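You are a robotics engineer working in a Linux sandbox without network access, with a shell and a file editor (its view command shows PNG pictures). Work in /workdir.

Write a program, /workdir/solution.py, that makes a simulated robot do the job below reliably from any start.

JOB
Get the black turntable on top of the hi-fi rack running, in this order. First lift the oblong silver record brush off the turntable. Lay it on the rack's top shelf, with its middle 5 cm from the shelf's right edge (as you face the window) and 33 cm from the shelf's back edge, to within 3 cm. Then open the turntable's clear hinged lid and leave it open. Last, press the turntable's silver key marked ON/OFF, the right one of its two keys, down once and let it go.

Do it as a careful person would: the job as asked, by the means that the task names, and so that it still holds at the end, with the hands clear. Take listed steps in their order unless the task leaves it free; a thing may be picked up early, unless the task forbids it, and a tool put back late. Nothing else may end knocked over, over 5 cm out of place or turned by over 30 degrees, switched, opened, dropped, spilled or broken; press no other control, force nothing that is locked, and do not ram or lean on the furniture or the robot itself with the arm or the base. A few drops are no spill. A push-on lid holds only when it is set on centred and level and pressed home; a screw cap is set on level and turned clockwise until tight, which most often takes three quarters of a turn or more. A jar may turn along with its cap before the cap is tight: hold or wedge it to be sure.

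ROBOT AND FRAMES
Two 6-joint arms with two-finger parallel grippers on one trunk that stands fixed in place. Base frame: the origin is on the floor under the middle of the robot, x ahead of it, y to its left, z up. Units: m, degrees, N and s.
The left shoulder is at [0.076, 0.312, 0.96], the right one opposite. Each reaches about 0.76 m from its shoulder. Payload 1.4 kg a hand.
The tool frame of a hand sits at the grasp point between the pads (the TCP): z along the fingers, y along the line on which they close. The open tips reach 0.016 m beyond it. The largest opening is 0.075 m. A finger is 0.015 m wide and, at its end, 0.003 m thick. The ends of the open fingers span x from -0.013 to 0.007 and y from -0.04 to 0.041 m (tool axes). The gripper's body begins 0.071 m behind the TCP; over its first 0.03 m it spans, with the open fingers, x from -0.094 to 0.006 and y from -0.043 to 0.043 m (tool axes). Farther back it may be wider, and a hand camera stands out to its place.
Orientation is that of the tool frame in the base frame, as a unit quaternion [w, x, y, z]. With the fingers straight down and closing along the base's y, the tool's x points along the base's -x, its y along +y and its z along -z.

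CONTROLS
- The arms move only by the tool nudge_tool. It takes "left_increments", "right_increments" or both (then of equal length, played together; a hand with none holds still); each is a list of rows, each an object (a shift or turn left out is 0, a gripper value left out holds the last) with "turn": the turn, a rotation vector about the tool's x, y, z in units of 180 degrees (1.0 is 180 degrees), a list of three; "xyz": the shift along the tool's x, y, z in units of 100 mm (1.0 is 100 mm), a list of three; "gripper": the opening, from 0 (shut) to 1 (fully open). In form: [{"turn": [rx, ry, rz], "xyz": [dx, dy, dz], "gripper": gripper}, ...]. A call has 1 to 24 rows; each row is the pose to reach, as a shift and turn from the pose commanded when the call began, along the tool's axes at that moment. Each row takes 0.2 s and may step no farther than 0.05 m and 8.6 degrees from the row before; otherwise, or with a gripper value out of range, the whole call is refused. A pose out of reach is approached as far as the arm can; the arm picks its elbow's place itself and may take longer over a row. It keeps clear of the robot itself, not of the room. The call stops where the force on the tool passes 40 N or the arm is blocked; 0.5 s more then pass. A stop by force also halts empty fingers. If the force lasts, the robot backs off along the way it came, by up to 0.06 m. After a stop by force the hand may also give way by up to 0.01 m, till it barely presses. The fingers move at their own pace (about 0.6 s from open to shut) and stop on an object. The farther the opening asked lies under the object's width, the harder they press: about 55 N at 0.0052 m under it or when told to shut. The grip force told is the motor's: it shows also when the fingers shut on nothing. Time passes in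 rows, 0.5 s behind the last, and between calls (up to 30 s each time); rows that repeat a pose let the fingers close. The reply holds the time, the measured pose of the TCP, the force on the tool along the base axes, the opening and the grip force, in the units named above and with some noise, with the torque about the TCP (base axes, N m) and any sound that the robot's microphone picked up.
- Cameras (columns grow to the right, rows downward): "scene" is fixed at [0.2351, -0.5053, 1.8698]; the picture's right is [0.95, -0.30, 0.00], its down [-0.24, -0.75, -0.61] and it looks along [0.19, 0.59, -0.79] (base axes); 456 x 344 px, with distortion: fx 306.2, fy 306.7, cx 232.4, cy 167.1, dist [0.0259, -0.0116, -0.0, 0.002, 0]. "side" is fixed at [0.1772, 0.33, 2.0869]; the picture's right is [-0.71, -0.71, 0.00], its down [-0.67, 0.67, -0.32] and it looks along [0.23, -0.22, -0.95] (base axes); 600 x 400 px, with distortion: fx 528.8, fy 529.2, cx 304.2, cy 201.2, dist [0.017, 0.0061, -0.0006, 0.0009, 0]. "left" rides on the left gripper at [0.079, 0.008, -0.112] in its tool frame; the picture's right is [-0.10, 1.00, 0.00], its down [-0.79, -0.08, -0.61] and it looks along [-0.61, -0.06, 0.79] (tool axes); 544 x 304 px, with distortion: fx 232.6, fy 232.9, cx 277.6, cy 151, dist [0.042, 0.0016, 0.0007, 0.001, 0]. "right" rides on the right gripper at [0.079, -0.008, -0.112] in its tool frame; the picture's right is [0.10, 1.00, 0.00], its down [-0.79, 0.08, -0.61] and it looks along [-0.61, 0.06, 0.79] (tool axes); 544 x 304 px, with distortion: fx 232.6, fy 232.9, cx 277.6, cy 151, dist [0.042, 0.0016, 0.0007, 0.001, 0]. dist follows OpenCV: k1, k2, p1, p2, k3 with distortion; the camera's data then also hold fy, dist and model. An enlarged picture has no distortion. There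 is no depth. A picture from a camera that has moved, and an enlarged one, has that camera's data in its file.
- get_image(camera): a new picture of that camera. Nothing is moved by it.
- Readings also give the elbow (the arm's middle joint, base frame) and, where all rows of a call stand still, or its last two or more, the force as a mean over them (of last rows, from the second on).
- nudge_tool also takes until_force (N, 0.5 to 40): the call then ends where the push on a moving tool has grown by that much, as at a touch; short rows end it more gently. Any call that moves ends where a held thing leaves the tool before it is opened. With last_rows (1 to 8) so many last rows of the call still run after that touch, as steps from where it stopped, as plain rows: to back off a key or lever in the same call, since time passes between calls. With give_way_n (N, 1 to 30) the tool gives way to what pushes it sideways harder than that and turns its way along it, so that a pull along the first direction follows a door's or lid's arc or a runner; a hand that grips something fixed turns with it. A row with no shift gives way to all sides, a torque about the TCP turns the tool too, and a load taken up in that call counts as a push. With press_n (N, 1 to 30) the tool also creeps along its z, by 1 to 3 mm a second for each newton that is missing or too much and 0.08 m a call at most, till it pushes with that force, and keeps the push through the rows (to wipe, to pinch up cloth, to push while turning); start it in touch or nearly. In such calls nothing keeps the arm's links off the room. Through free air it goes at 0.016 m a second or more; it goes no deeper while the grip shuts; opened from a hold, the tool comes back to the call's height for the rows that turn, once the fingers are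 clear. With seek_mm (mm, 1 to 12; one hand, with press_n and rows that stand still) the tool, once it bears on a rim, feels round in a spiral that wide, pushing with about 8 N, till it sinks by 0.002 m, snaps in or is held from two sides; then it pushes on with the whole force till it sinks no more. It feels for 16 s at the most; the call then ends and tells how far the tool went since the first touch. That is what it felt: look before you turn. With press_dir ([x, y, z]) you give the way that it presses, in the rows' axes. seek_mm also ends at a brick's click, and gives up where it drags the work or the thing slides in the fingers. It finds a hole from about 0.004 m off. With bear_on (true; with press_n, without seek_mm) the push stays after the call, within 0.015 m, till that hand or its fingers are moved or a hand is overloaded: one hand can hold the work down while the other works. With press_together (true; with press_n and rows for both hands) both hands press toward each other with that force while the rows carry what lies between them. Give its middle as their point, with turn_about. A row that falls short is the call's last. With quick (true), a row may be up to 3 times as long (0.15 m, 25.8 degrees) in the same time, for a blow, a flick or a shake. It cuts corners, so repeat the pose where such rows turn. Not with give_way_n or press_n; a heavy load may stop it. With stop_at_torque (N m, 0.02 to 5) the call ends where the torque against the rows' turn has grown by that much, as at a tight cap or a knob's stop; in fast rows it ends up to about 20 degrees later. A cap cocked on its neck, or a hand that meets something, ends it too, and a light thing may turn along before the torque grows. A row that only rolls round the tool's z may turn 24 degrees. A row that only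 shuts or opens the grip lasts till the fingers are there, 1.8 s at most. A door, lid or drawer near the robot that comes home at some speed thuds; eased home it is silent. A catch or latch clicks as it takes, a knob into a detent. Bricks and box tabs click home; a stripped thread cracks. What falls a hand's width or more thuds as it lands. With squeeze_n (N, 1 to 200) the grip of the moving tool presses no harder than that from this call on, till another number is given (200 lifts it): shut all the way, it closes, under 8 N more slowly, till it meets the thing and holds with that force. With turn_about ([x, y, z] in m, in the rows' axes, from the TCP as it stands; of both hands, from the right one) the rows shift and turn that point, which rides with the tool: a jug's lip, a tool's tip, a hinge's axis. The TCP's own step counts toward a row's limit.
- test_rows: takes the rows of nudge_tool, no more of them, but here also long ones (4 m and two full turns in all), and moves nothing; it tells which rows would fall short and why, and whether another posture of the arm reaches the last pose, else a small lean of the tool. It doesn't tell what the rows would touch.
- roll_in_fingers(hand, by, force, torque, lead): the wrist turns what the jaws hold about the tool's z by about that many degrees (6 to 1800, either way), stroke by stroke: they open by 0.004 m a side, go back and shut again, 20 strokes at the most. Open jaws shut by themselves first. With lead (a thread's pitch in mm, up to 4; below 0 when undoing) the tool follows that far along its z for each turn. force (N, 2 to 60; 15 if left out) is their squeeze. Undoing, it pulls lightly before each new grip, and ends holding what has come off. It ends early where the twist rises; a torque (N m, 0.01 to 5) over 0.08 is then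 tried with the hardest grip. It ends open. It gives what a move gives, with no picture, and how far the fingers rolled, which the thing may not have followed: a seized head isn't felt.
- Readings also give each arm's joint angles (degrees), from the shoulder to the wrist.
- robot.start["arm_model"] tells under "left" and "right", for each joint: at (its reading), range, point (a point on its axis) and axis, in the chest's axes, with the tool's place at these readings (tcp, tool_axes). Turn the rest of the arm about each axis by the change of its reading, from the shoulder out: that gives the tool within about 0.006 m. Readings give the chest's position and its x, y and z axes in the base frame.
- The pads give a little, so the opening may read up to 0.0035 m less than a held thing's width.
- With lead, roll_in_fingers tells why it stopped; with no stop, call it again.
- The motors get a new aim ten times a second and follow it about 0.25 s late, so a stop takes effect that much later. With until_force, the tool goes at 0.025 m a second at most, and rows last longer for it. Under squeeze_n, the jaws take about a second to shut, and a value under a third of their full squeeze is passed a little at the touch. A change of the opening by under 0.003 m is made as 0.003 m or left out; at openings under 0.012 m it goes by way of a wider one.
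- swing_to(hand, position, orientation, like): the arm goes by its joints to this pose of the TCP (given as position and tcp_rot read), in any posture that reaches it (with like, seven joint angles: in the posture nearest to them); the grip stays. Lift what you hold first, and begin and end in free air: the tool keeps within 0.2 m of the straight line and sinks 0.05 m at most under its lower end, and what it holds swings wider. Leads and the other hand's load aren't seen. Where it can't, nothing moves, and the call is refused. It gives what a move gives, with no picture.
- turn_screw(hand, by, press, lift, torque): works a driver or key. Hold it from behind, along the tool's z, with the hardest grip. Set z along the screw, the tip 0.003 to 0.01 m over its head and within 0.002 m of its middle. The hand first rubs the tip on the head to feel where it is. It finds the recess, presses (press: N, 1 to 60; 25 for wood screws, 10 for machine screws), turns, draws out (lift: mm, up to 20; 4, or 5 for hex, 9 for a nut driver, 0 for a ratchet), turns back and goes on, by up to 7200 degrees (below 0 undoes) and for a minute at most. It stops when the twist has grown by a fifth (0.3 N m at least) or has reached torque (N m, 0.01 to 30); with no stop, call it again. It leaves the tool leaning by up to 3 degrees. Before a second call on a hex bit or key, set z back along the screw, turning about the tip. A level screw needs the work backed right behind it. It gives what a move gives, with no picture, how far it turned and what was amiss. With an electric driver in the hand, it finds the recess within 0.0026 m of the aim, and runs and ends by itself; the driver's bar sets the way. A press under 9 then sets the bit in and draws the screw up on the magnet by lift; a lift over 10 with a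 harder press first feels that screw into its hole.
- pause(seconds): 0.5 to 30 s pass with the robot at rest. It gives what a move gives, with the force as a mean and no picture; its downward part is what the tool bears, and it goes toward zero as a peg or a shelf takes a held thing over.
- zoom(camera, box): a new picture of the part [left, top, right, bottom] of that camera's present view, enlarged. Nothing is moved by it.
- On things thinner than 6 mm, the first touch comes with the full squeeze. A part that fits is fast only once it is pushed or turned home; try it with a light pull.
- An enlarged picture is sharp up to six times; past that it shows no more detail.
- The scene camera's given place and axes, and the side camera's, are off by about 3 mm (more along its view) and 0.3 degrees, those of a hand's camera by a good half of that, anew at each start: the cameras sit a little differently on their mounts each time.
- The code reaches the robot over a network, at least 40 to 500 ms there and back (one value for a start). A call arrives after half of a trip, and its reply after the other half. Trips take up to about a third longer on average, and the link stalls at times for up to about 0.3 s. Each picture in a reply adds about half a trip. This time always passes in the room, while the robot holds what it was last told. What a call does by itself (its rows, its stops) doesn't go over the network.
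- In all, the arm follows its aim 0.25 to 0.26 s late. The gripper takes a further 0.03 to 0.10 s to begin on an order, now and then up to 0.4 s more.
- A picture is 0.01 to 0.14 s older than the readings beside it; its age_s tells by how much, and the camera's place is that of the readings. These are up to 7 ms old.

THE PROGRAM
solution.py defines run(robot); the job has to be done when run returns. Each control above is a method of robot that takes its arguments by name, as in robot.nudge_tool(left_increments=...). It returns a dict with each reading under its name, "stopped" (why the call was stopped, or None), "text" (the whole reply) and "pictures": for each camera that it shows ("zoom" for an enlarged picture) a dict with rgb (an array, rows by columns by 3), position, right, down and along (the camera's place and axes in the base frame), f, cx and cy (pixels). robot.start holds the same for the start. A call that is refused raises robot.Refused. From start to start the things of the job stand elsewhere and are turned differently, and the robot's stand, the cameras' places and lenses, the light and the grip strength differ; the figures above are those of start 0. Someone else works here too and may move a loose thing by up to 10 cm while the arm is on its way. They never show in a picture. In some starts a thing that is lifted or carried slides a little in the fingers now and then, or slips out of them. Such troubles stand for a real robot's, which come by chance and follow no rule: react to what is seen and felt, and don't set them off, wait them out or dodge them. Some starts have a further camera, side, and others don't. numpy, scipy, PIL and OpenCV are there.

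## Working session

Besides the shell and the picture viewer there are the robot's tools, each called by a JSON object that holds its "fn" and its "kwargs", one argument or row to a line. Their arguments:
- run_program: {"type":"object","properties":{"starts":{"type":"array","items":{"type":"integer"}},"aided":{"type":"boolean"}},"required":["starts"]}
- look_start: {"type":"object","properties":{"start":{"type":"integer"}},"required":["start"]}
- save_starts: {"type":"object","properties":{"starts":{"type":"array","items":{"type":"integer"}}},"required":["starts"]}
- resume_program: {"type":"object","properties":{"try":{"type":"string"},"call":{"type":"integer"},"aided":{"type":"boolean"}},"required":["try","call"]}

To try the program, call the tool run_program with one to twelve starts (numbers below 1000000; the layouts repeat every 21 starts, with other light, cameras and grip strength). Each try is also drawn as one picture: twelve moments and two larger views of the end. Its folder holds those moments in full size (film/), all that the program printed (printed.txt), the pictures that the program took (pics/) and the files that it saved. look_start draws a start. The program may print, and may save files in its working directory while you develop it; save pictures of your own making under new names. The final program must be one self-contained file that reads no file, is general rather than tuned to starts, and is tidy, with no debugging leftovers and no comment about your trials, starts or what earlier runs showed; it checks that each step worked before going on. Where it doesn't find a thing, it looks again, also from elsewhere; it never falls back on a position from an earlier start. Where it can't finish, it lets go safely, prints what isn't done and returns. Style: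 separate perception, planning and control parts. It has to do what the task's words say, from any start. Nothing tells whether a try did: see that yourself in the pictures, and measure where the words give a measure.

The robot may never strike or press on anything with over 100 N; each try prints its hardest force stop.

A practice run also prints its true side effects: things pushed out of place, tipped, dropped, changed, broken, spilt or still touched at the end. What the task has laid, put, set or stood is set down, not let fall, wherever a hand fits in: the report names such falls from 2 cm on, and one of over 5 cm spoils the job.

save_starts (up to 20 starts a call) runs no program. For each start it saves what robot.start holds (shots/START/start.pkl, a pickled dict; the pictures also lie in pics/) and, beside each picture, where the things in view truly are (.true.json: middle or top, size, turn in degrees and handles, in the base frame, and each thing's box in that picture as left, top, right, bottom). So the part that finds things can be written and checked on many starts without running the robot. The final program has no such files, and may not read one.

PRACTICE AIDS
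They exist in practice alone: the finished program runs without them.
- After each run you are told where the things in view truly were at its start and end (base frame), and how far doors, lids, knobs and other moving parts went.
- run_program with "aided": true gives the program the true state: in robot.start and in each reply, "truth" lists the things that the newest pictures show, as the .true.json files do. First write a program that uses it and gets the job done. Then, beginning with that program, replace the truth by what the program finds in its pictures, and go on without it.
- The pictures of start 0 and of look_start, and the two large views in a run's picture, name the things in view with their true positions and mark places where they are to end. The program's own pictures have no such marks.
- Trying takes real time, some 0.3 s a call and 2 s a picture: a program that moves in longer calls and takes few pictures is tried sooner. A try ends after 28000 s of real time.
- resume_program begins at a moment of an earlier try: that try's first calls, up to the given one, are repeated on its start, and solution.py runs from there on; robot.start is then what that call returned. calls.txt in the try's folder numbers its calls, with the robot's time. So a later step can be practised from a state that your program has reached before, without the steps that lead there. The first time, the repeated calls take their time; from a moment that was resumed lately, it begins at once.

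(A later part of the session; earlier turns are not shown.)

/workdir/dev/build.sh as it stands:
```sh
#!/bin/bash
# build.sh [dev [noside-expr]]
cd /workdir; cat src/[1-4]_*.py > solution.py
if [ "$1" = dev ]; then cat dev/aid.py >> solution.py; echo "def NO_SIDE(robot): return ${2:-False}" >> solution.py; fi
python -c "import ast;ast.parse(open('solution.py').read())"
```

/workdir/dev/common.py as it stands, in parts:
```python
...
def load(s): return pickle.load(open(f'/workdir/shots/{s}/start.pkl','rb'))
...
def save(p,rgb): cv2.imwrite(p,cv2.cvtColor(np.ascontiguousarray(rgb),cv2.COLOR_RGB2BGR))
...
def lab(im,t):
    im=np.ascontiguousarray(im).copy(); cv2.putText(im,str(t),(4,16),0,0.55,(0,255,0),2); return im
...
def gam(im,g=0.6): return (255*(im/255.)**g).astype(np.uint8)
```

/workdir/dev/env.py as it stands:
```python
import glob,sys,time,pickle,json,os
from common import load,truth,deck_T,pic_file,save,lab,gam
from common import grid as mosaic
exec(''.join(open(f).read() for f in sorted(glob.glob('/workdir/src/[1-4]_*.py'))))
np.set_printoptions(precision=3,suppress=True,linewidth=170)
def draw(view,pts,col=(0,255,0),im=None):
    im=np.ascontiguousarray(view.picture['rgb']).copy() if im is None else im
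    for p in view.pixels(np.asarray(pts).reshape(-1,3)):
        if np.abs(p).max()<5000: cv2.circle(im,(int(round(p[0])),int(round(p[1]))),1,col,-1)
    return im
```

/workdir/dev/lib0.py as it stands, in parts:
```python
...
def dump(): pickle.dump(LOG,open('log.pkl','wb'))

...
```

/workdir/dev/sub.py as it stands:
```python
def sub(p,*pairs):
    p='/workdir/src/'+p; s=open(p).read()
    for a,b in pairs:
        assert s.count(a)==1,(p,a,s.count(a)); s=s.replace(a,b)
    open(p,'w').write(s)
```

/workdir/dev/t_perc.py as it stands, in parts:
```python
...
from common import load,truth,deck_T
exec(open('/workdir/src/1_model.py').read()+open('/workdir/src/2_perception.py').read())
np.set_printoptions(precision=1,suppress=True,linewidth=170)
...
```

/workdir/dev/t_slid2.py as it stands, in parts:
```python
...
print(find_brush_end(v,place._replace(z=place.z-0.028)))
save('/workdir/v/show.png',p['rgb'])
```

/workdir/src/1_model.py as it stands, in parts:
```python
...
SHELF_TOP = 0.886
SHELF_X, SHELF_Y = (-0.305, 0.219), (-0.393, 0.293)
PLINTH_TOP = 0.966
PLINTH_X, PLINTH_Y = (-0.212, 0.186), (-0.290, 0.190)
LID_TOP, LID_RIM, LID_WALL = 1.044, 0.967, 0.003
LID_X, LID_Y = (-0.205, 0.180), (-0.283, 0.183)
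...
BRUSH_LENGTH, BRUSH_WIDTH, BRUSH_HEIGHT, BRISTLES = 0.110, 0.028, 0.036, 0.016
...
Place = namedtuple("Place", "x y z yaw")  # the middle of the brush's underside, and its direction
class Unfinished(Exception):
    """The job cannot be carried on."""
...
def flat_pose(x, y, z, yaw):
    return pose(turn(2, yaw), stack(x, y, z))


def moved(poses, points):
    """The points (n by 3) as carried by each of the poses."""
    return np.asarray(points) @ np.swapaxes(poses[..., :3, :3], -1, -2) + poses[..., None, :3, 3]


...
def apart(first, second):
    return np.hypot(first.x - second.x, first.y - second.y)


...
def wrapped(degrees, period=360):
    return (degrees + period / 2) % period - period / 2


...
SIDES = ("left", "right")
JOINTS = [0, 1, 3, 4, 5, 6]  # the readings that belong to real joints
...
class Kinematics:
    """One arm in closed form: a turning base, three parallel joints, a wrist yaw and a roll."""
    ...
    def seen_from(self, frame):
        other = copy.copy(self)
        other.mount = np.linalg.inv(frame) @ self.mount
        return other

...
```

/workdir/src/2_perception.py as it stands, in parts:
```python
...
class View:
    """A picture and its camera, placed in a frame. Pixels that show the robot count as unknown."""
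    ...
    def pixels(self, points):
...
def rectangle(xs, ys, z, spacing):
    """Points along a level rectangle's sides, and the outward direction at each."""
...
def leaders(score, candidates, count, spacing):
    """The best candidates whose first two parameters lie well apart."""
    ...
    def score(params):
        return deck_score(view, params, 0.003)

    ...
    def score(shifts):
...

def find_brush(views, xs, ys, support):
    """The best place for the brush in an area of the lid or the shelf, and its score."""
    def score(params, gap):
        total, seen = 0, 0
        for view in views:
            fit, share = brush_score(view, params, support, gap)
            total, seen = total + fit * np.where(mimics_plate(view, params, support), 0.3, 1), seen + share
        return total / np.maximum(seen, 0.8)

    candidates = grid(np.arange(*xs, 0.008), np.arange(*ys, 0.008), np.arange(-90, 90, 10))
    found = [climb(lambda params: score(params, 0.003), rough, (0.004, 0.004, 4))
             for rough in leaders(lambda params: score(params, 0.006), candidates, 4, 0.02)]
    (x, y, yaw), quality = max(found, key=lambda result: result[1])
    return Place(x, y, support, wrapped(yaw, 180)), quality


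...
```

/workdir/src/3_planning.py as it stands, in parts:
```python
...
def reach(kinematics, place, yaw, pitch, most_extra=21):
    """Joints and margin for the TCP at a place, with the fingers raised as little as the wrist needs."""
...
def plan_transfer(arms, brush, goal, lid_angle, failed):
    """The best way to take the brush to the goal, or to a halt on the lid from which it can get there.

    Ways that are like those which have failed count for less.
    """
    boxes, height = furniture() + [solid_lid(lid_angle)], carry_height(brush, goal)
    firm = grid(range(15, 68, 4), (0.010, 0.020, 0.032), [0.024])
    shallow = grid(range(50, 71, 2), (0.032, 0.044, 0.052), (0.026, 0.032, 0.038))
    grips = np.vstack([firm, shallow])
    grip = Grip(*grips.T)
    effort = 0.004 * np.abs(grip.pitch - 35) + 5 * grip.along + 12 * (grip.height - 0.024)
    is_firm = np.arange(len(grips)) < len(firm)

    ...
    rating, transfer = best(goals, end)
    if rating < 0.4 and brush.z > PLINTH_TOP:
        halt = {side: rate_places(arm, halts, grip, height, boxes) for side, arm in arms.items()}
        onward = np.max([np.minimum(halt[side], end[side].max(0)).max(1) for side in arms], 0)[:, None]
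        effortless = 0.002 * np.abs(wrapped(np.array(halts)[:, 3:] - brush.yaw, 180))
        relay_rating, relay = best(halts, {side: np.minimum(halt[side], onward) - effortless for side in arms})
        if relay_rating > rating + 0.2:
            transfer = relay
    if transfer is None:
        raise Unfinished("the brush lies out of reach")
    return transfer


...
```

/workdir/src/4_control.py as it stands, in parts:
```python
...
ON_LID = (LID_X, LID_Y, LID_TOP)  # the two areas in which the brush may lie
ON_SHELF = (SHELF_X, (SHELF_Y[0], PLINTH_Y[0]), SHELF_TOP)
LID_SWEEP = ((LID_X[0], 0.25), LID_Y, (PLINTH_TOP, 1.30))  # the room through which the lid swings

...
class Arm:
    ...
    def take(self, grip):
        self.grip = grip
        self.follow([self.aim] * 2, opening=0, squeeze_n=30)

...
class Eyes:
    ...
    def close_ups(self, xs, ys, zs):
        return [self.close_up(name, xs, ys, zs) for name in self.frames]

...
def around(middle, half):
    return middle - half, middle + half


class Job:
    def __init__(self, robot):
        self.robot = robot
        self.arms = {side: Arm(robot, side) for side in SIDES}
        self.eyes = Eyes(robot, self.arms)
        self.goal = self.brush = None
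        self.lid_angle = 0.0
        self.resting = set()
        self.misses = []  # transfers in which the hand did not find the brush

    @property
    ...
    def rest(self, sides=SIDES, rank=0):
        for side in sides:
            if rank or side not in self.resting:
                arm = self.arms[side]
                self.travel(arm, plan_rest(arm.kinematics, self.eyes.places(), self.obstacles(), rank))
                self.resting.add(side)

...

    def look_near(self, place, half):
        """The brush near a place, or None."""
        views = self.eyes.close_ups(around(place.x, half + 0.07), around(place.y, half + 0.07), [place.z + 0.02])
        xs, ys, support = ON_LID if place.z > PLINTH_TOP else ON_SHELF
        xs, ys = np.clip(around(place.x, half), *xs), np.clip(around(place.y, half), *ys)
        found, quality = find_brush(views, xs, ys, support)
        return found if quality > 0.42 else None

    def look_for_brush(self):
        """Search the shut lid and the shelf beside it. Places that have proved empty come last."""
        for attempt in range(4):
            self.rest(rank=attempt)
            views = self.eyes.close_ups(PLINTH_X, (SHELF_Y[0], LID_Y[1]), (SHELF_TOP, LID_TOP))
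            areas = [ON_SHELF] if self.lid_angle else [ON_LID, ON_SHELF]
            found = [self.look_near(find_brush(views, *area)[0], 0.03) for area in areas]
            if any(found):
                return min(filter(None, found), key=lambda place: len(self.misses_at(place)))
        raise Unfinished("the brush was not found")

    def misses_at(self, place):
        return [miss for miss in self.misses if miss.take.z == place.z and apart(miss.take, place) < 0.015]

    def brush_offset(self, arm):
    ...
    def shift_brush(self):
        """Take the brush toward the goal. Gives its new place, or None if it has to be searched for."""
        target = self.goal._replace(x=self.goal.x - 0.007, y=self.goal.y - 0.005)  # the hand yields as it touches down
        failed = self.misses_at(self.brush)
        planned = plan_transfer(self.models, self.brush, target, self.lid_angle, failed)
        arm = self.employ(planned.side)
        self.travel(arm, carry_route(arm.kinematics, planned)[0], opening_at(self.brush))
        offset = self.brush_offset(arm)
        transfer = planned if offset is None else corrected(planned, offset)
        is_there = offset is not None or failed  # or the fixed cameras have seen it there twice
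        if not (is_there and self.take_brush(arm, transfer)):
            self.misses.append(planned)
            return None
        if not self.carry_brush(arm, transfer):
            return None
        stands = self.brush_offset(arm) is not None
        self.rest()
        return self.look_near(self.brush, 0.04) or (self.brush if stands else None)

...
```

```bash
cd /workdir/dev; cat > e_multi.py <<'E'
from sub import sub
sub('2_perception.py',
('''def find_brush(views, xs, ys, support):
    """The best place for the brush in an area of the lid or the shelf, and its score."""''',
'''def find_brush(views, xs, ys, support, spacing):
    """The likeliest places for the brush in an area of the lid or the shelf, with their scores, the best first."""'''),
('''             for rough in leaders(lambda params: score(params, 0.006), candidates, 4, 0.02)]
    (x, y, yaw), quality = max(found, key=lambda result: result[1])
    return Place(x, y, support, wrapped(yaw, 180)), quality
''','''             for rough in leaders(lambda params: score(params, 0.006), candidates, 4, spacing)]
    found.sort(key=lambda result: -result[1])
    return [(Place(x, y, support, wrapped(yaw, 180)), quality) for (x, y, yaw), quality in found]
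'''))
sub('4_control.py',
('''    def look_near(self, place, half):
        """The brush near a place, or None."""
        views = self.eyes.close_ups(around(place.x, half + 0.07), around(place.y, half + 0.07), [place.z + 0.02])
        xs, ys, support = ON_LID if place.z > PLINTH_TOP else ON_SHELF
        xs, ys = np.clip(around(place.x, half), *xs), np.clip(around(place.y, half), *ys)
        found, quality = find_brush(views, xs, ys, support)
        return found if quality > 0.42 else None

    def look_for_brush(self):
        """Search the shut lid and the shelf beside it. Places that have proved empty come last."""
        for attempt in range(4):
            self.rest(rank=attempt)
            views = self.eyes.close_ups(PLINTH_X, (SHELF_Y[0], LID_Y[1]), (SHELF_TOP, LID_TOP))
            areas = [ON_SHELF] if self.lid_angle else [ON_LID, ON_SHELF]
            found = [self.look_near(find_brush(views, *area)[0], 0.03) for area in areas]
            if any(found):
                return min(filter(None, found), key=lambda place: len(self.misses_at(place)))
        raise Unfinished("the brush was not found")
''','''    def sighting(self, place, half):
        """The likeliest place for the brush in close-ups of the area round a place, and its score."""
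        views = self.eyes.close_ups(around(place.x, half + 0.07), around(place.y, half + 0.07), [place.z + 0.02])
        xs, ys, support = ON_LID if place.z > PLINTH_TOP else ON_SHELF
        xs, ys = np.clip(around(place.x, half), *xs), np.clip(around(place.y, half), *ys)
        return find_brush(views, xs, ys, support, 0.02)[0]

    def look_near(self, place, half):
        """The brush near a place, or None."""
        found, quality = self.sighting(place, half)
        return found if quality > BRUSH_SEEN else None

    def look_for_brush(self):
        """Search the shut lid, then the shelf beside it. Places that have proved empty come last."""
        for attempt in range(4):
            self.rest(rank=attempt)
            views = self.eyes.close_ups(PLINTH_X, (SHELF_Y[0], PLINTH_Y[1]), (SHELF_TOP, LID_TOP + 2 * BRUSH_HEIGHT))
            areas, least = [ON_SHELF] if self.lid_angle else [ON_LID, ON_SHELF], BRUSH_SEEN - 0.03 * attempt
            guesses = [guess for area in areas for guess in find_brush(views, *area, 0.06)]
            sightings = [self.sighting(place, 0.03) for place, quality in guesses if quality > 0.75 * least]
            found = [(len(self.misses_at(place)), -place.z, -quality, place)
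                     for place, quality in sightings if quality > least]
            if found:
                return min(found)[-1]
        raise Unfinished("the brush was not found")
'''),
('''LID_SWEEP = (''','''BRUSH_SEEN = 0.42  # the score from which a find counts as the brush
LID_SWEEP = ('''))
E
python e_multi.py; grep -n "find_brush" aid.py
cat > t_multi.py <<'E'
from env import *
def balls(S,frame):
    b=[Kinematics(S,k).seen_from(frame).balls(np.array(S[k+'_joint angles'])[JOINTS],0.075) for k in SIDES]
    return np.vstack([x[0] for x in b]),np.r_[b[0][1],b[1][1]]
import sys
for d in sorted(glob.glob('/workdir/runs/*/log.pkl'))[int(sys.argv[1])::2]:
    try: L=pickle.load(open(d,'rb'))
    except Exception as e: continue
    for name,n,a,r,tr in L:
        if name!='find_brush' or tr is None or tr['brush'] is None: continue
        xs,ys,sup=a[1:4]
        if ys[1]-ys[0]<0.3: continue
        if tr['brush'][2]<1.0: continue
        try: vs=[View(*v[1:]) for v in a[0]]
        except Exception as e: print('skip',e); break
        out=''
        for sel in ([vs]+([[v] for v in vs] if len(vs)>1 else [])):
            f=find_brush(sel,xs,ys,sup,0.06)
            out+=' | '+' '.join(('*' if np.hypot(p.x-tr['brush'][0],p.y-tr['brush'][1])<0.025 else '')+'%.2f'%q for p,q in f)
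        print(d.split('/')[-2],n,out,flush=True)
        break
E
(timeout 550 python t_multi.py 0 > /tmp/m0.txt 2>&1 & timeout 550 python t_multi.py 1 > /tmp/m1.txt 2>&1; wait); sort /tmp/m0.txt /tmp/m1.txt
```

```text
41:            if name=='find_brush': _p('  SEE brush',_f(r[0][:3]),'%.0f q%.2f'%(r[0].yaw,r[1]),_ts())
42:            elif name=='find_brush_end': _p('  SEE',name,_f(r[0]).replace(' ',','),'q%.2f'%r[1],_ts())
        ^^^^^^^^^^^^^
        ^^^^^^^^^^^^^
    for name,n,a,r,tr in L:
    for name,n,a,r,tr in L:
  File "/workdir/dev/t_multi.py", line 9, in <module>
  File "/workdir/dev/t_multi.py", line 9, in <module>
Traceback (most recent call last):
Traceback (most recent call last):
ValueError: not enough values to unpack (expected 5, got 4)
ValueError: not enough values to unpack (expected 5, got 4)
```

```bash
cd /workdir/dev; sed -i 's/    for name,n,a,r,tr in L:/    for e in L:\n        if len(e)!=5: continue\n        name,n,a,r,tr=e/' t_multi.py
sed -i "s/if name=='find_brush': _p('  SEE brush',_f(r\[0\]\[:3\]),'%.0f q%.2f'%(r\[0\].yaw,r\[1\]),_ts())/if name=='find_brush': _p('  SEE brush',' '.join(_f(p[:3])+'%.0f q%.2f'%(p.yaw,q) for p,q in (r if a[-1]>0.03 else r[:1])),_ts())/" aid.py; sed -n 41p aid.py
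(timeout 550 python t_multi.py 0 > /tmp/m0.txt 2>&1 & timeout 550 python t_multi.py 1 > /tmp/m1.txt 2>&1; wait); sort /tmp/m0.txt /tmp/m1.txt
```

```text
            if name=='find_brush': _p('  SEE brush',' '.join(_f(p[:3])+'%.0f q%.2f'%(p.yaw,q) for p,q in (r if a[-1]>0.03 else r[:1])),_ts())
013_start0 10  | *0.73 0.35 0.27 0.24 | *0.74 0.49 0.34 0.28 | *0.73 0.51 0.40 0.37
014_start2 10  | *0.74 0.27 0.22 0.15 | *0.69 0.35 0.33 0.31 | *0.79 0.32 0.31 0.30
014_start3 10  | *0.60 0.52 0.25 0.23 | *0.52 0.39 0.25 0.25 | *0.73 0.44 0.41 0.39
014_start5 10  | *0.71 0.35 0.34 0.24 | *0.69 0.45 0.43 0.34 | *0.74 0.38 0.38 0.37
014_start8 10  | *0.68 0.27 0.27 0.15 | *0.58 0.37 0.25 0.18 | *0.81 0.28 0.27 0.23
015_start1 6  | *0.73 0.42 0.35 0.27
015_start16 6  | *0.58 0.34 0.30 0.25
015_start23 6  | *0.74 0.33 0.26 0.25
015_start29 6  | *0.64 0.33 0.28 0.25
015_start4 6  | *0.61 0.47 0.34 0.27
015_start6 6  | *0.72 0.44 0.41 0.29
015_start7 6  | *0.66 0.39 0.35 0.33
015_start9 6  | *0.63 0.40 0.38 0.31
017_start10 6  | *0.75 0.44 0.34 0.29
017_start108 6  | *0.70 0.42 0.40 0.28
017_start11 6  | *0.65 0.43 0.33 0.28
017_start12 6  | *0.64 0.37 0.36 0.33
017_start29 6  | *0.64 0.27 0.26 0.21
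017_start37 6  | *0.55 0.46 0.34 0.23
018_start100 11  | *0.76 0.24 0.20 0.14 | *0.76 0.35 0.27 0.26 | *0.77 0.35 0.33 0.32
018_start13 10  | *0.77 0.19 0.19 0.15 | *0.77 0.37 0.33 0.31 | *0.77 0.33 0.31 0.30
018_start20 10  | *0.75 0.30 0.27 0.24 | *0.72 0.39 0.39 0.30 | *0.78 0.37 0.34 0.32
019_start100 7  | *0.76 0.27 0.26 0.21
019_start23 6  | *0.74 0.32 0.28 0.23
019_start33 6  | *0.69 0.43 0.40 0.34
020_start1002 10  | *0.58 0.26 0.21 0.17 | *0.52 0.49 0.28 0.27 | *0.67 0.37 0.29 0.28
020_start1003 6  | *0.51 0.38 0.29 0.22
020_start1007 10  | *0.71 0.28 0.24 0.21 | *0.67 0.41 0.32 0.27 | *0.76 0.42 0.37 0.28
020_start1008 10  | *0.70 0.26 0.22 0.22 | *0.73 0.38 0.36 0.35 | *0.69 0.39 0.39 0.36
020_start1010 10  | *0.69 0.44 0.40 0.37 | *0.64 0.40 0.39 0.34 | *0.76 0.36 0.31 0.28
020_start1016 6  | *0.50 0.44 0.39 0.37
020_start1019 6  | *0.66 0.33 0.27 0.22
020_start1022 10  | *0.63 0.35 0.23 0.21 | *0.53 0.34 0.32 0.25 | *0.76 0.40 0.35 0.32
020_start1023 6  | *0.59 0.37 0.33 0.27
020_start1024 10  | *0.65 0.21 0.20 0.18 | *0.56 0.34 0.33 0.28 | *0.78 0.40 0.34 0.27
021_start1003 6  | *0.51 0.38 0.29 0.22
021_start1022 10  | *0.63 0.35 0.23 0.21 | *0.53 0.34 0.32 0.25 | *0.76 0.40 0.35 0.32
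021_start1034 10  | *0.65 0.30 0.22 0.20 | *0.72 0.35 0.35 0.33 | *0.62 0.39 0.36 0.34
023_start2026 10  | *0.73 0.27 0.26 0.23 | *0.76 0.43 0.38 0.37 | *0.79 0.40 0.40 0.39
026_start2024 6  | *0.50 0.39 0.36 0.30
026_start2026 6  | *0.77 0.42 0.36 0.36
026_start3200 6  | *0.51 0.39 0.37 0.36
026_start3221 6  | *0.52 0.47 0.42 0.38
026_start3242 6  | 0.48 0.41 0.41 0.33
026_start3263 6  | *0.56 0.43 0.39 0.37
026_start3292 7  | *0.72 0.30 0.30 0.28
026_start3305 6  | *0.48 0.45 0.41 0.33
027_start3154 6  | *0.70 0.33 0.26 0.25
027_start3156 6  | *0.57 0.45 0.36 0.33
027_start3159 6  | *0.55 0.45 0.36 0.35
027_start3160 6  | *0.72 0.45 0.39 0.38
027_start3162 6  | *0.59 0.43 0.41 0.22
027_start3165 6  | *0.60 0.40 0.38 0.35
027_start3167 6  | *0.64 0.37 0.35 0.33
027_start3263 6  | *0.56 0.43 0.39 0.37
```

```bash
cd /workdir/dev; cat > mk_brushset.py <<'E'
from env import *
items=[]
for d in sorted(glob.glob('/workdir/runs/*/log.pkl')):
    try: L=pickle.load(open(d,'rb'))
    except Exception as e: continue
    for e in L:
        if len(e)!=5: continue
        name,n,a,r,tr=e
        if name!='find_brush' or tr is None or tr['brush'] is None: continue
        xs,ys,sup=a[1:4]
        if ys[1]-ys[0]<0.3 or tr['brush'][2]<1.0: continue
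        key=d.split('/')[-2].split('_')[1]
        if any(i[0]==key and len(i[1])>=len(a[0]) for i in items): break
        items=[i for i in items if i[0]!=key]+[(key,[v[1:] for v in a[0]],tr['brush'])]
        break
pickle.dump(items,open('/workdir/dev/brushset.pkl','wb')); print(len(items))
E
python mk_brushset.py; cat > t_false2.py <<'E'
from env import *
items=pickle.load(open('brushset.pkl','rb'))
ims=[]
for key,vs,b in items:
    v=View(*vs[0]); f=find_brush([v],*ON_LID,0.06)
    false=[(p,q) for p,q in f if np.hypot(p.x-b[0],p.y-b[1])>0.025]
    if false[0][1]<0.44: continue
    im=gam(v.picture['rgb'],0.8)
    for k,(p,q) in enumerate(f):
        pts=moved(flat_pose(*p),rectangle((-.055,.055),(-.014,.014),BRUSH_HEIGHT,0.01)[0])
        ok=np.hypot(p.x-b[0],p.y-b[1])<0.025
        if q>0.40 or ok:
            im=draw(v,pts,(0,255,0) if ok else (255,0,0),im); c=v.pixels(pts.mean(0)); cv2.putText(im,'%.2f'%q,(int(c[0])+10,int(c[1])-12),0,0.45,(0,255,255),1)
    ims.append(lab(im,key)); print(key,b,[(np.round(p[:2],3),round(p.yaw),round(q,2)) for p,q in f[:2]])
save('/workdir/v/show.png',mosaic(ims[:16],4))
E
python t_false2.py
```

```text
48
start0 [-0.105 -0.196  1.062  0.     0.   ] [(array([-0.103, -0.197]), 0, np.float64(0.74)), (array([ 0.181, -0.009]), 58, np.float64(0.49))]
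start5 [-0.082 -0.169  1.062  0.     0.   ] [(array([-0.083, -0.167]), 2, np.float64(0.69)), (array([-0.048, -0.275]), 0, np.float64(0.45))]
start4 [-0.109 -0.214  1.062  0.     0.   ] [(array([-0.11 , -0.215]), 2, np.float64(0.61)), (array([-0.164, -0.214]), -3, np.float64(0.47))]
start37 [-0.126 -0.102  1.062  0.     0.   ] [(array([-0.125, -0.107]), -2, np.float64(0.55)), (array([-0.052,  0.03 ]), 83, np.float64(0.46))]
start1002 [-0.131 -0.211  1.062  0.     0.   ] [(array([-0.132, -0.212]), 0, np.float64(0.52)), (array([0.14 , 0.149]), 0, np.float64(0.49))]
start3221 [-0.114 -0.096  1.062  0.     0.   ] [(array([-0.116, -0.101]), 0, np.float64(0.52)), (array([-0.153,  0.008]), 89, np.float64(0.47))]
start3242 [-0.114 -0.096  1.062  0.     0.   ] [(array([-0.156, -0.095]), -87, np.float64(0.48)), (array([-0.194, -0.213]), -45, np.float64(0.41))]
start3305 [-0.114 -0.096  1.062  0.     0.   ] [(array([-0.115, -0.099]), 2, np.float64(0.48)), (array([-0.192, -0.245]), 0, np.float64(0.45))]
start3156 [-0.077 -0.143  1.062  0.     0.   ] [(array([-0.079, -0.146]), 0, np.float64(0.57)), (array([-0.016,  0.131]), 0, np.float64(0.45))]
start3159 [-0.034 -0.11   1.062  0.     0.   ] [(array([-0.03, -0.11]), 0, np.float64(0.55)), (array([0.143, 0.126]), 0, np.float64(0.45))]
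start3160 [-0.082 -0.18   1.062  0.     0.   ] [(array([-0.08 , -0.178]), 0, np.float64(0.72)), (array([-0.035, -0.175]), 6, np.float64(0.45))]
```

View /workdir/v/show.png

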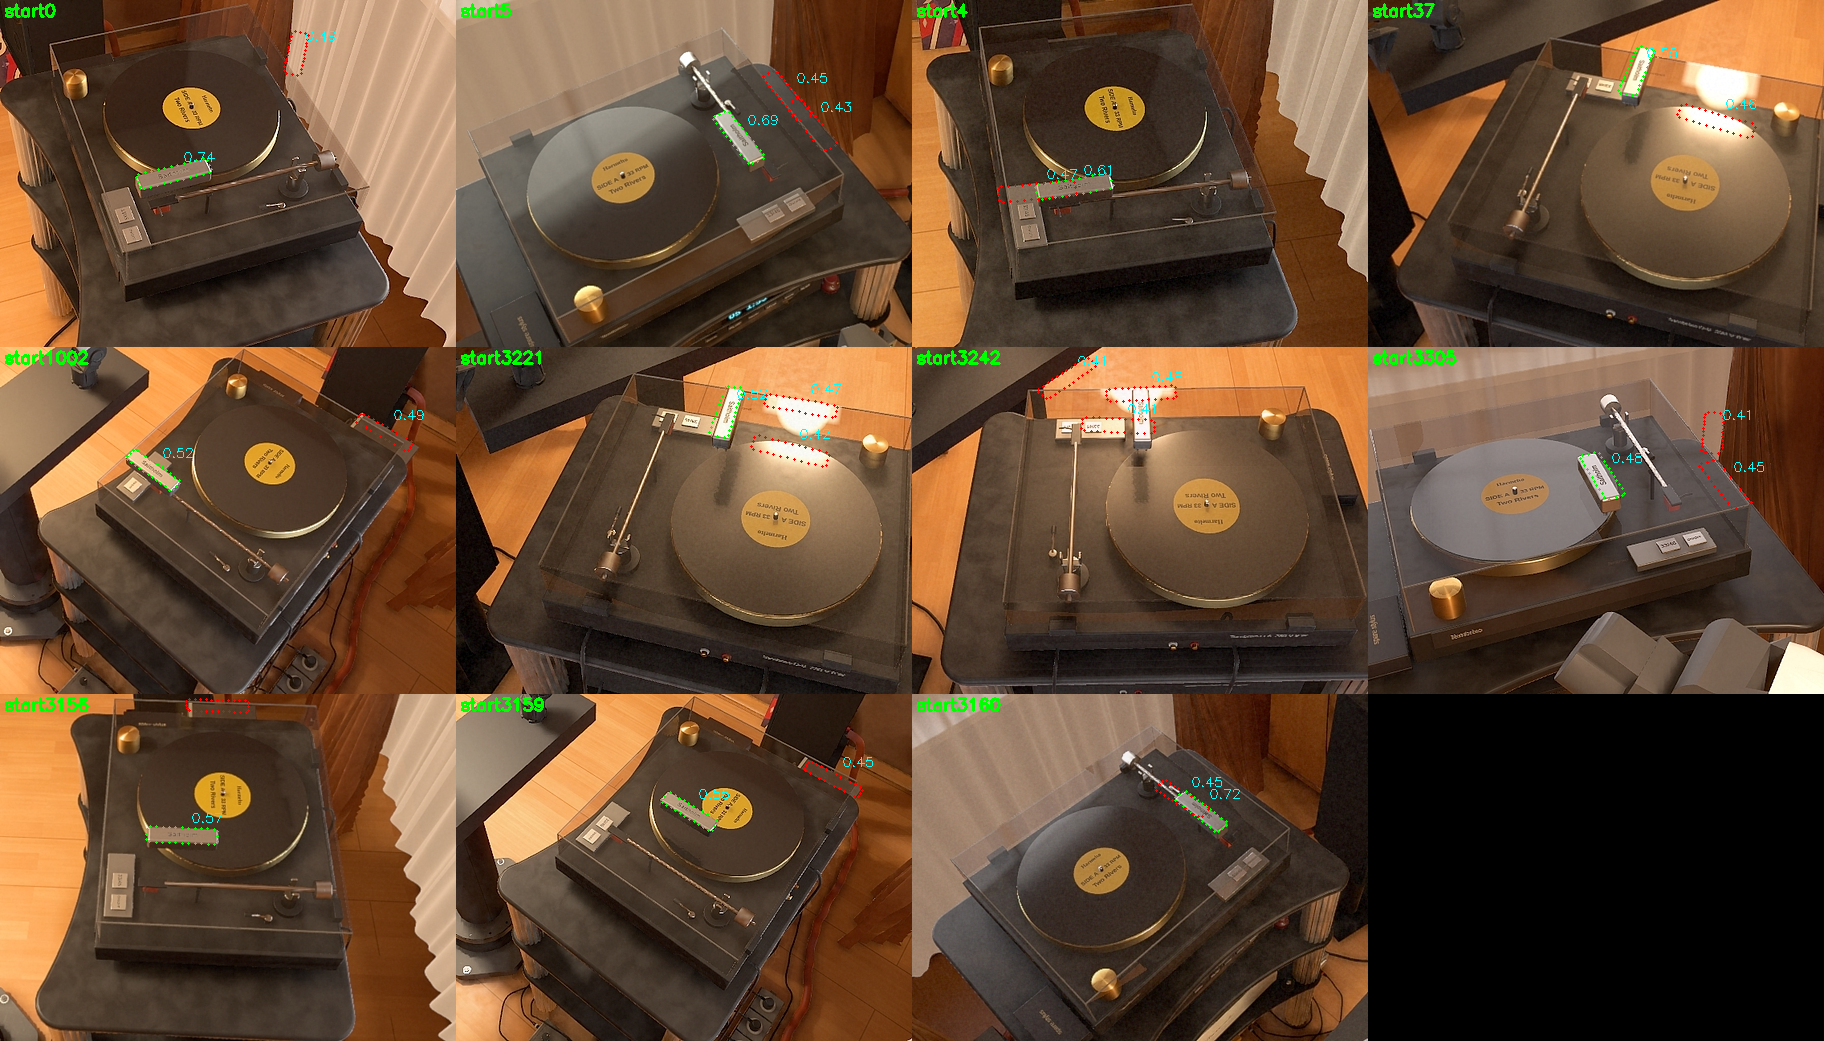

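```bash
cd /workdir/dev; cat > e_multi2.py <<'E'
from sub import sub
sub('3_planning.py',
('''    Ways that are like those which have failed count for less.
''','''    Ways that are like those which have failed count for less. Gives None if the brush is out of reach.
'''),
('''    if transfer is None:
        raise Unfinished("the brush lies out of reach")
''',''))
sub('4_control.py',
('''        self.misses = []  # transfers in which the hand did not find the brush
''','''        self.misses = []  # places where the brush was not got, each with the transfer that was tried
'''),
('''        return [miss for miss in self.misses if miss.take.z == place.z and apart(miss.take, place) < 0.015]
''','''        return [transfer for missed, transfer in self.misses if missed.z == place.z and apart(missed, place) < 0.015]
'''),
('''        failed = self.misses_at(self.brush)
        planned = plan_transfer(self.models, self.brush, target, self.lid_angle, failed)
''','''        failed = list(filter(None, self.misses_at(self.brush)))
        planned = plan_transfer(self.models, self.brush, target, self.lid_angle, failed)
        if planned is None:
            print("the place where the brush seems to lie is out of reach")
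            self.misses.append((self.brush, None))
            return None
'''),
('''            self.misses.append(planned)
''','''            self.misses.append((self.brush, planned))
'''))
E
python e_multi2.py; cd ..; dev/build.sh dev; awk 'length>120' src/*.py; cat dev/brief.py
```

```text
# brief.py RUNGLOB : one line per run, with anything unusual
import sys,glob,re,os
for d in sorted(sum([glob.glob('/workdir/runs/'+g) for g in sys.argv[1:]],[])):
    if not os.path.exists(d+'/trace.txt'): continue
    T=open(d+'/trace.txt').read(); L=T.splitlines()
    lids=' '.join('%s(%s)'%m for m in re.findall(r'find_lid (\S+) .* lid (\S+)',T))
    print(os.path.basename(d),'1cam' if 'NO SIDE' in T else '2cam','T%d'%T.count('PLAN Transfer'),'slid' if 'brush_slid True' in T else '','stops%d'%T.count('stopped in'),
      'b',' '.join(q for q in re.findall(r'SEE brush \[\S+ \S+ 1044\] \S+ q(\S+)',T)),'s',re.findall(r'SEE brush \[\S+ \S+ 886\] \S+ q(\S+)',T)[-1:],
      'e',' '.join(re.findall(r'find_brush_end \S+ q(\S+)',T)),'lid',lids,'key',' '.join(k[:4] for k in re.findall(r'find_start_key.*?\]\), (\S+)',T)),'Fmax',max(max(abs(int(x)) for x in m.split()) for m in re.findall(r'F \[(.*?)\]',T)),L[-1][20:])
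```

{"fn": "run_program", "kwargs": {
  "starts": [2030,3242],
  "aided": true
}}

```text
start 2030: the program ran to its end; ended at 189 s after 124 calls; force stops 0; side effects: none; picture: runs/029_start2030/film.png
truly, at the start (base frame, m): carbon record brush middle [0.515, -0.002, 1.062], turned 0.0 degrees; turntable lid middle [0.621, 0.204, 1.028], turned to -0.0 degrees (shut 0.0, open 75.0); black turntable start key middle [0.465, 0.039, 0.98], slid to -0.0 (shut 0.0, open 0.002); brass weight middle [0.465, 0.386, 0.986], turned -90.0 degrees; fir cone middle [0.501, -0.528, 0.967], turned -96.0 degrees; stylus box lid middle [0.509, 0.487, 0.916], turned to -0.0 degrees (shut 0.0, open 105.0); stylus box middle [0.51, 0.487, 0.899], turned -90.0 degrees; red ornament middle [0.45, -0.049, 0.649], turned -90.0 degrees; disc player next key middle [0.448, 0.016, 0.701], slid to -0.0 (shut 0.0, open 0.002); right speaker grille middle [0.423, -0.599, 0.639], turned -102.0 degrees; black turntable speed key middle [0.465, 0.079, 0.98], slid to -0.0 (shut 0.0, open 0.002); disc player back key middle [0.448, 0.052, 0.701], slid to -0.0 (shut 0.0, open 0.002); disc player power key middle [0.448, 0.385, 0.675], slid to -0.0 (shut 0.0, open 0.002); disc player stop key middle [0.448, 0.092, 0.701], slid to -0.0 (shut 0.0, open 0.002); right loudspeaker middle [0.541, -0.624, 0.638], turned -102.0 degrees; black turntable cue lever middle [0.682, 0.024, 0.985], turned to -0.0 degrees (shut 0.0, open 50.0)
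truly, at the end (base frame, m): carbon record brush middle [0.526, -0.097, 0.904], turned 22.0 degrees; turntable lid middle [0.806, 0.204, 1.187], turned to 72.5 degrees (shut 0.0, open 75.0); black turntable start key middle [0.465, 0.039, 0.98], slid to -0.0 (shut 0.0, open 0.002); fir cone middle [0.501, -0.528, 0.967], turned -96.0 degrees; brass weight middle [0.465, 0.386, 0.986], turned -90.0 degrees; stylus box lid middle [0.509, 0.487, 0.916], turned to -0.0 degrees (shut 0.0, open 105.0); fir cone middle [0.449, -0.655, 0.965], turned 76.0 degrees; black turntable speed key middle [0.465, 0.079, 0.98], slid to -0.0 (shut 0.0, open 0.002)
truly, parts that move: turntable lid turns from 0 (shut) to 75 (open) degrees: -0 at the start, -0 to 72.5 on the way, 72.5 at the end; black turntable start key slides from 0 (shut) to 2 (open) mm: -0 at the start, -0 to 2 on the way, -0 at the end; stylus box lid turns from 0 (shut) to 105 (open) degrees: -0 at the start, -0 to -0 on the way, -0 at the end; disc player next key slides from 0 (shut) to 2 (open) mm: -0 at the start, -0 to -0 on the way, -0 at the end; black turntable speed key slides from 0 (shut) to 2 (open) mm: -0 at the start, -0 to -0 on the way, -0 at the end; disc player back key slides from 0 (shut) to 2 (open) mm: -0 at the start, -0 to -0 on the way, -0 at the end; disc player power key slides from 0 (shut) to 2 (open) mm: -0 at the start, -0 to -0 on the way, -0 at the end; disc player stop key slides from 0 (shut) to 2 (open) mm: -0 at the start, -0 to -0 on the way, -0 at the end
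Done: the brush lies on the shelf, the lid is open and the turntable runs.

start 3242: the program ran to its end; ended at 176 s after 131 calls; force stops 0; side effects: none; picture: runs/029_start3242/film.png
truly, at the start (base frame, m): carbon record brush middle [0.554, -0.119, 1.062], turned -45.0 degrees; turntable lid middle [0.654, -0.154, 1.028], turned to -0.0 degrees (shut 0.0, open 75.0); black turntable start key middle [0.427, -0.16, 0.98], slid to -0.0 (shut 0.0, open 0.002); red ornament middle [0.354, -0.211, 0.649], turned -135.0 degrees; black turntable cue lever middle [0.57, -0.324, 0.985], turned to -0.0 degrees (shut 0.0, open 50.0); black turntable speed key middle [0.455, -0.132, 0.98], slid to -0.0 (shut 0.0, open 0.002); fir cone middle [0.051, -0.587, 0.967], turned -141.0 degrees; brass weight middle [0.672, 0.086, 0.986], turned -135.0 degrees; black turntable arm tube middle [0.629, -0.341, 1.022], turned to -0.1 degrees (shut 0.0, open 14.0); black turntable tonearm middle [0.634, -0.346, 1.016], turned to -0.0 degrees (shut 0.0, open 51.0); fir cone middle [0.619, -0.004, 0.791], turned -131.0 degrees; disc player pause key middle [0.479, -0.083, 0.701], slid to -0.0 (shut 0.0, open 0.002); disc player open key middle [0.543, -0.02, 0.701], slid to -0.0 (shut 0.0, open 0.002); disc player play key middle [0.508, -0.055, 0.701], slid to -0.0 (shut 0.0, open 0.002); stylus box middle [0.776, 0.125, 0.899], turned -135.0 degrees; stylus box lid middle [0.775, 0.126, 0.916], turned to -0.0 degrees (shut 0.0, open 105.0)
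truly, at the end (base frame, m): carbon record brush middle [0.391, -0.3, 0.904], turned -18.0 degrees; turntable lid middle [0.784, -0.284, 1.187], turned to 72.4 degrees (shut 0.0, open 75.0); black turntable start key middle [0.427, -0.16, 0.98], slid to -0.0 (shut 0.0, open 0.002); fir cone middle [0.051, -0.587, 0.967], turned -141.0 degrees; black turntable cue lever middle [0.57, -0.324, 0.985], turned to -0.0 degrees (shut 0.0, open 50.0); black turntable arm tube middle [0.629, -0.341, 1.022], turned to -0.1 degrees (shut 0.0, open 14.0); black turntable speed key middle [0.455, -0.132, 0.98], slid to -0.0 (shut 0.0, open 0.002); brass weight middle [0.672, 0.086, 0.986], turned -135.0 degrees; black turntable tonearm middle [0.634, -0.346, 1.016], turned to 0.0 degrees (shut 0.0, open 51.0)
truly, parts that move: turntable lid turns from 0 (shut) to 75 (open) degrees: -0 at the start, -0 to 72.4 on the way, 72.4 at the end; black turntable start key slides from 0 (shut) to 2 (open) mm: -0 at the start, -0 to 2 on the way, -0 at the end; black turntable cue lever turns from 0 (shut) to 50 (open) degrees: -0 at the start, -0 to -0 on the way, -0 at the end; black turntable speed key slides from 0 (shut) to 2 (open) mm: -0 at the start, -0 to -0 on the way, -0 at the end; black turntable arm tube turns from 0 (shut) to 14 (open) degrees: -0.1 at the start, -0.1 to -0.1 on the way, -0.1 at the end; black turntable tonearm turns from 0 (shut) to 51 (open) degrees: -0 at the start, -0 to -0 on the way, 0 at the end; disc player pause key slides from 0 (shut) to 2 (open) mm: -0 at the start, -0 to -0 on the way, -0 at the end; disc player open key slides from 0 (shut) to 2 (open) mm: -0 at the start, -0 to -0 on the way, -0 at the end
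Done: the brush lies on the shelf, the lid is open and the turntable runs.
```

```bash
cd /workdir; grep -E "SEE brush|PLAN Transfer|find_brush_end" runs/029_start2030/trace.txt runs/029_start3242/trace.txt -h | cut -c1-220
```

```text
 10   8.4   SEE brush [-125 -256 1044]-1 q0.46 [154 -69 1044]-89 q0.26 [154 11 1044]90 q0.25 [5 171 1044]2 q0.23  | b[-125 -256 1062][0 0] lid -0.0
 10   8.4   SEE brush [148 -354 886]1 q0.22 [-132 -325 886]-9 q0.20 [198 -309 886]80 q0.18 [32 -385 886]84 q0.16  | b[-125 -256 1062][0 0] lid -0.0
 12   8.4   SEE brush [-127 -253 1044]2 q0.42  | b[-125 -256 1062][0 0] lid -0.0
 12   8.4 PLAN Transfer(side='right', grip=Grip(pitch=47.0, along=0.02, height=0.024), take=Place(x=-0.126, y=-0.252, z=1.044, yaw=2.0), put=Place(x=-0.119, y=-0.348, z=0.886, yaw=25))
 14  19.1   SEE find_brush_end [2,-4,8] q1.51  | b[-125 -256 1062][0 0] lid -0.0
 19  26.7   SEE find_brush_end [1,0,-1] q1.66  | b[-120 -259 1090][0 4] lid -0.0
 19  26.7   SEE find_brush_end [1,-0,-1] q1.72  | b[-120 -259 1090][0 4] lid -0.0
 19  26.7   SEE brush_slid False  | b[-120 -259 1090][0 4] lid -0.0
 32  46.4   SEE find_brush_end [3,1,8] q1.46  | b[-114 -351 904][22 0] lid -0.0
 35  49.9   SEE brush [-115 -353 886]22 q0.65  | b[-114 -351 904][22 0] lid -0.0
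105 153.1   SEE brush [-115 -353 886]22 q0.64  | b[-114 -351 904][22 0] lid 72.5
124 187.3   SEE brush [-115 -353 886]22 q0.64  | b[-114 -351 904][22 0] lid 72.5
 10   7.3   SEE brush [-113 -94 1044]-2 q0.54 [-45 -285 1044]0 q0.24 [1 177 1044]-1 q0.20 [180 184 1044]-1 q0.17  | b[-114 -96 1062][0 0] lid -0.0
 10   7.3   SEE brush [-152 -317 886]-0 q0.25 [-6 -318 886]-1 q0.22 [-76 -317 886]0 q0.20 [-218 -322 886]18 q0.17  | b[-114 -96 1062][0 0] lid -0.0
 12   7.3   SEE brush [-115 -93 1044]-4 q0.48  | b[-114 -96 1062][0 0] lid -0.0
 12   7.3 PLAN Transfer(side='right', grip=Grip(pitch=51.0, along=0.01, height=0.024), take=Place(x=-0.115, y=-0.092, z=1.044, yaw=20.0), put=Place(x=-0.117, y=-0.348, z=0.886, yaw=25))
 15  17.5   SEE find_brush_end [2,-16,1] q1.34  | b[-114 -96 1062][0 0] lid -0.0
 20  24.1   SEE find_brush_end [5,0,0] q1.49  | b[-105 -101 1103][23 3] lid -0.0
 20  24.1   SEE find_brush_end [9,3,-0] q1.44  | b[-105 -101 1103][23 3] lid -0.0
 20  24.1   SEE brush_slid False  | b[-105 -101 1103][23 3] lid -0.0
 37  46.8   SEE find_brush_end [11,7,0] q1.48  | b[-102 -339 904][27 0] lid -0.0
 40  49.5   SEE brush [-99 -337 886]26 q0.74  | b[-102 -339 904][27 0] lid -0.0
114 151.4   SEE brush [-99 -337 886]26 q0.69  | b[-102 -339 904][27 0] lid 72.4
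131 174.9   SEE brush [-99 -337 886]26 q0.69  | b[-102 -339 904][27 0] lid 72.4
```

View /workdir/runs/029_start2030/film.png

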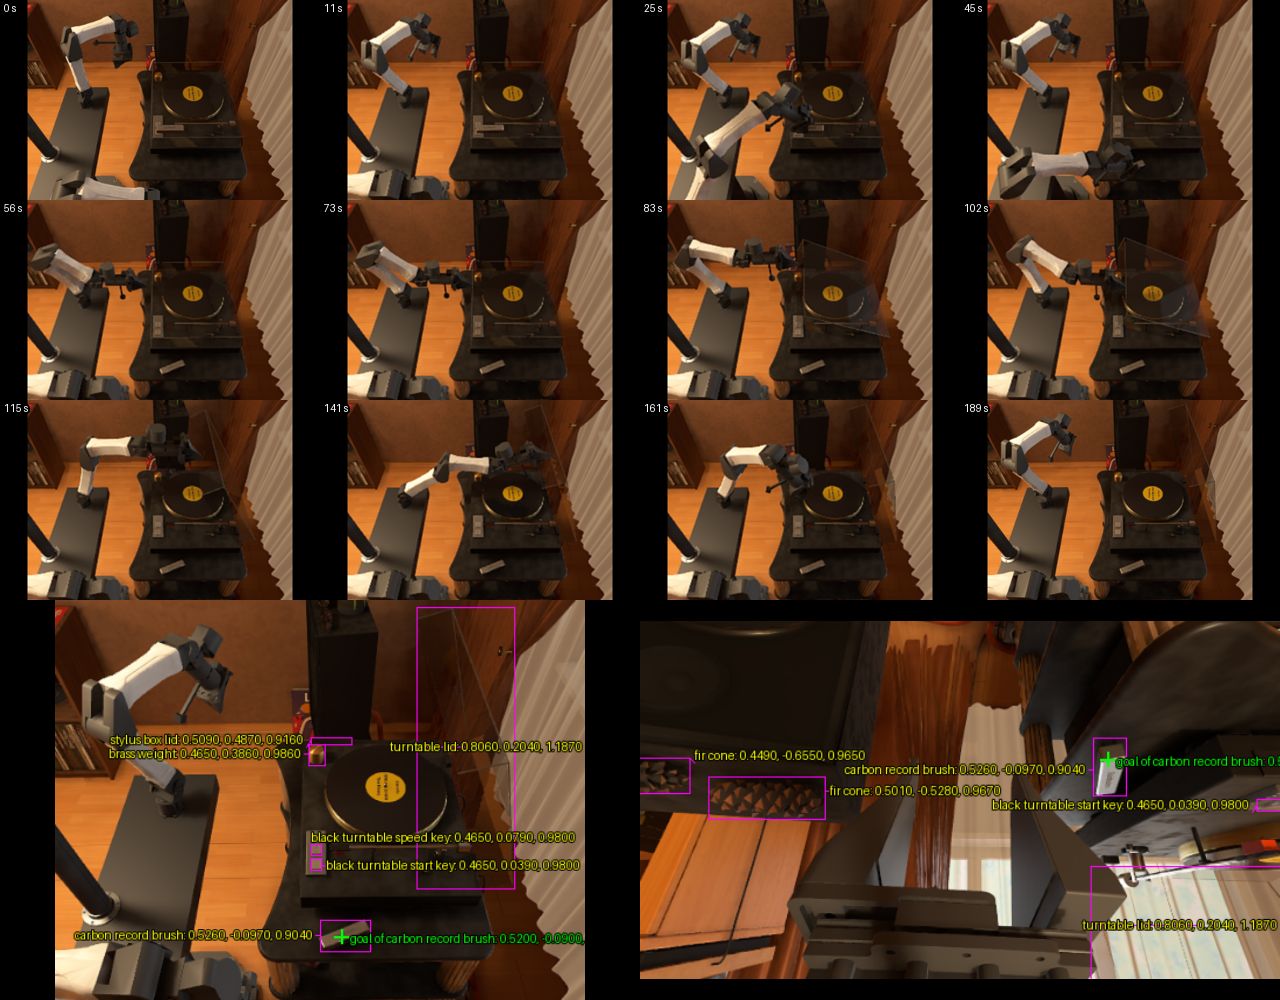

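```bash
cd /workdir; dev/build.sh; cp solution.py dev/final_v3.py; python -m pyflakes solution.py 2>/dev/null; python -c "import ast;ast.parse(open('solution.py').read())"; grep -c "" solution.py; grep -n "truth\|pickle\|open(" solution.py
```

```text
1378
```

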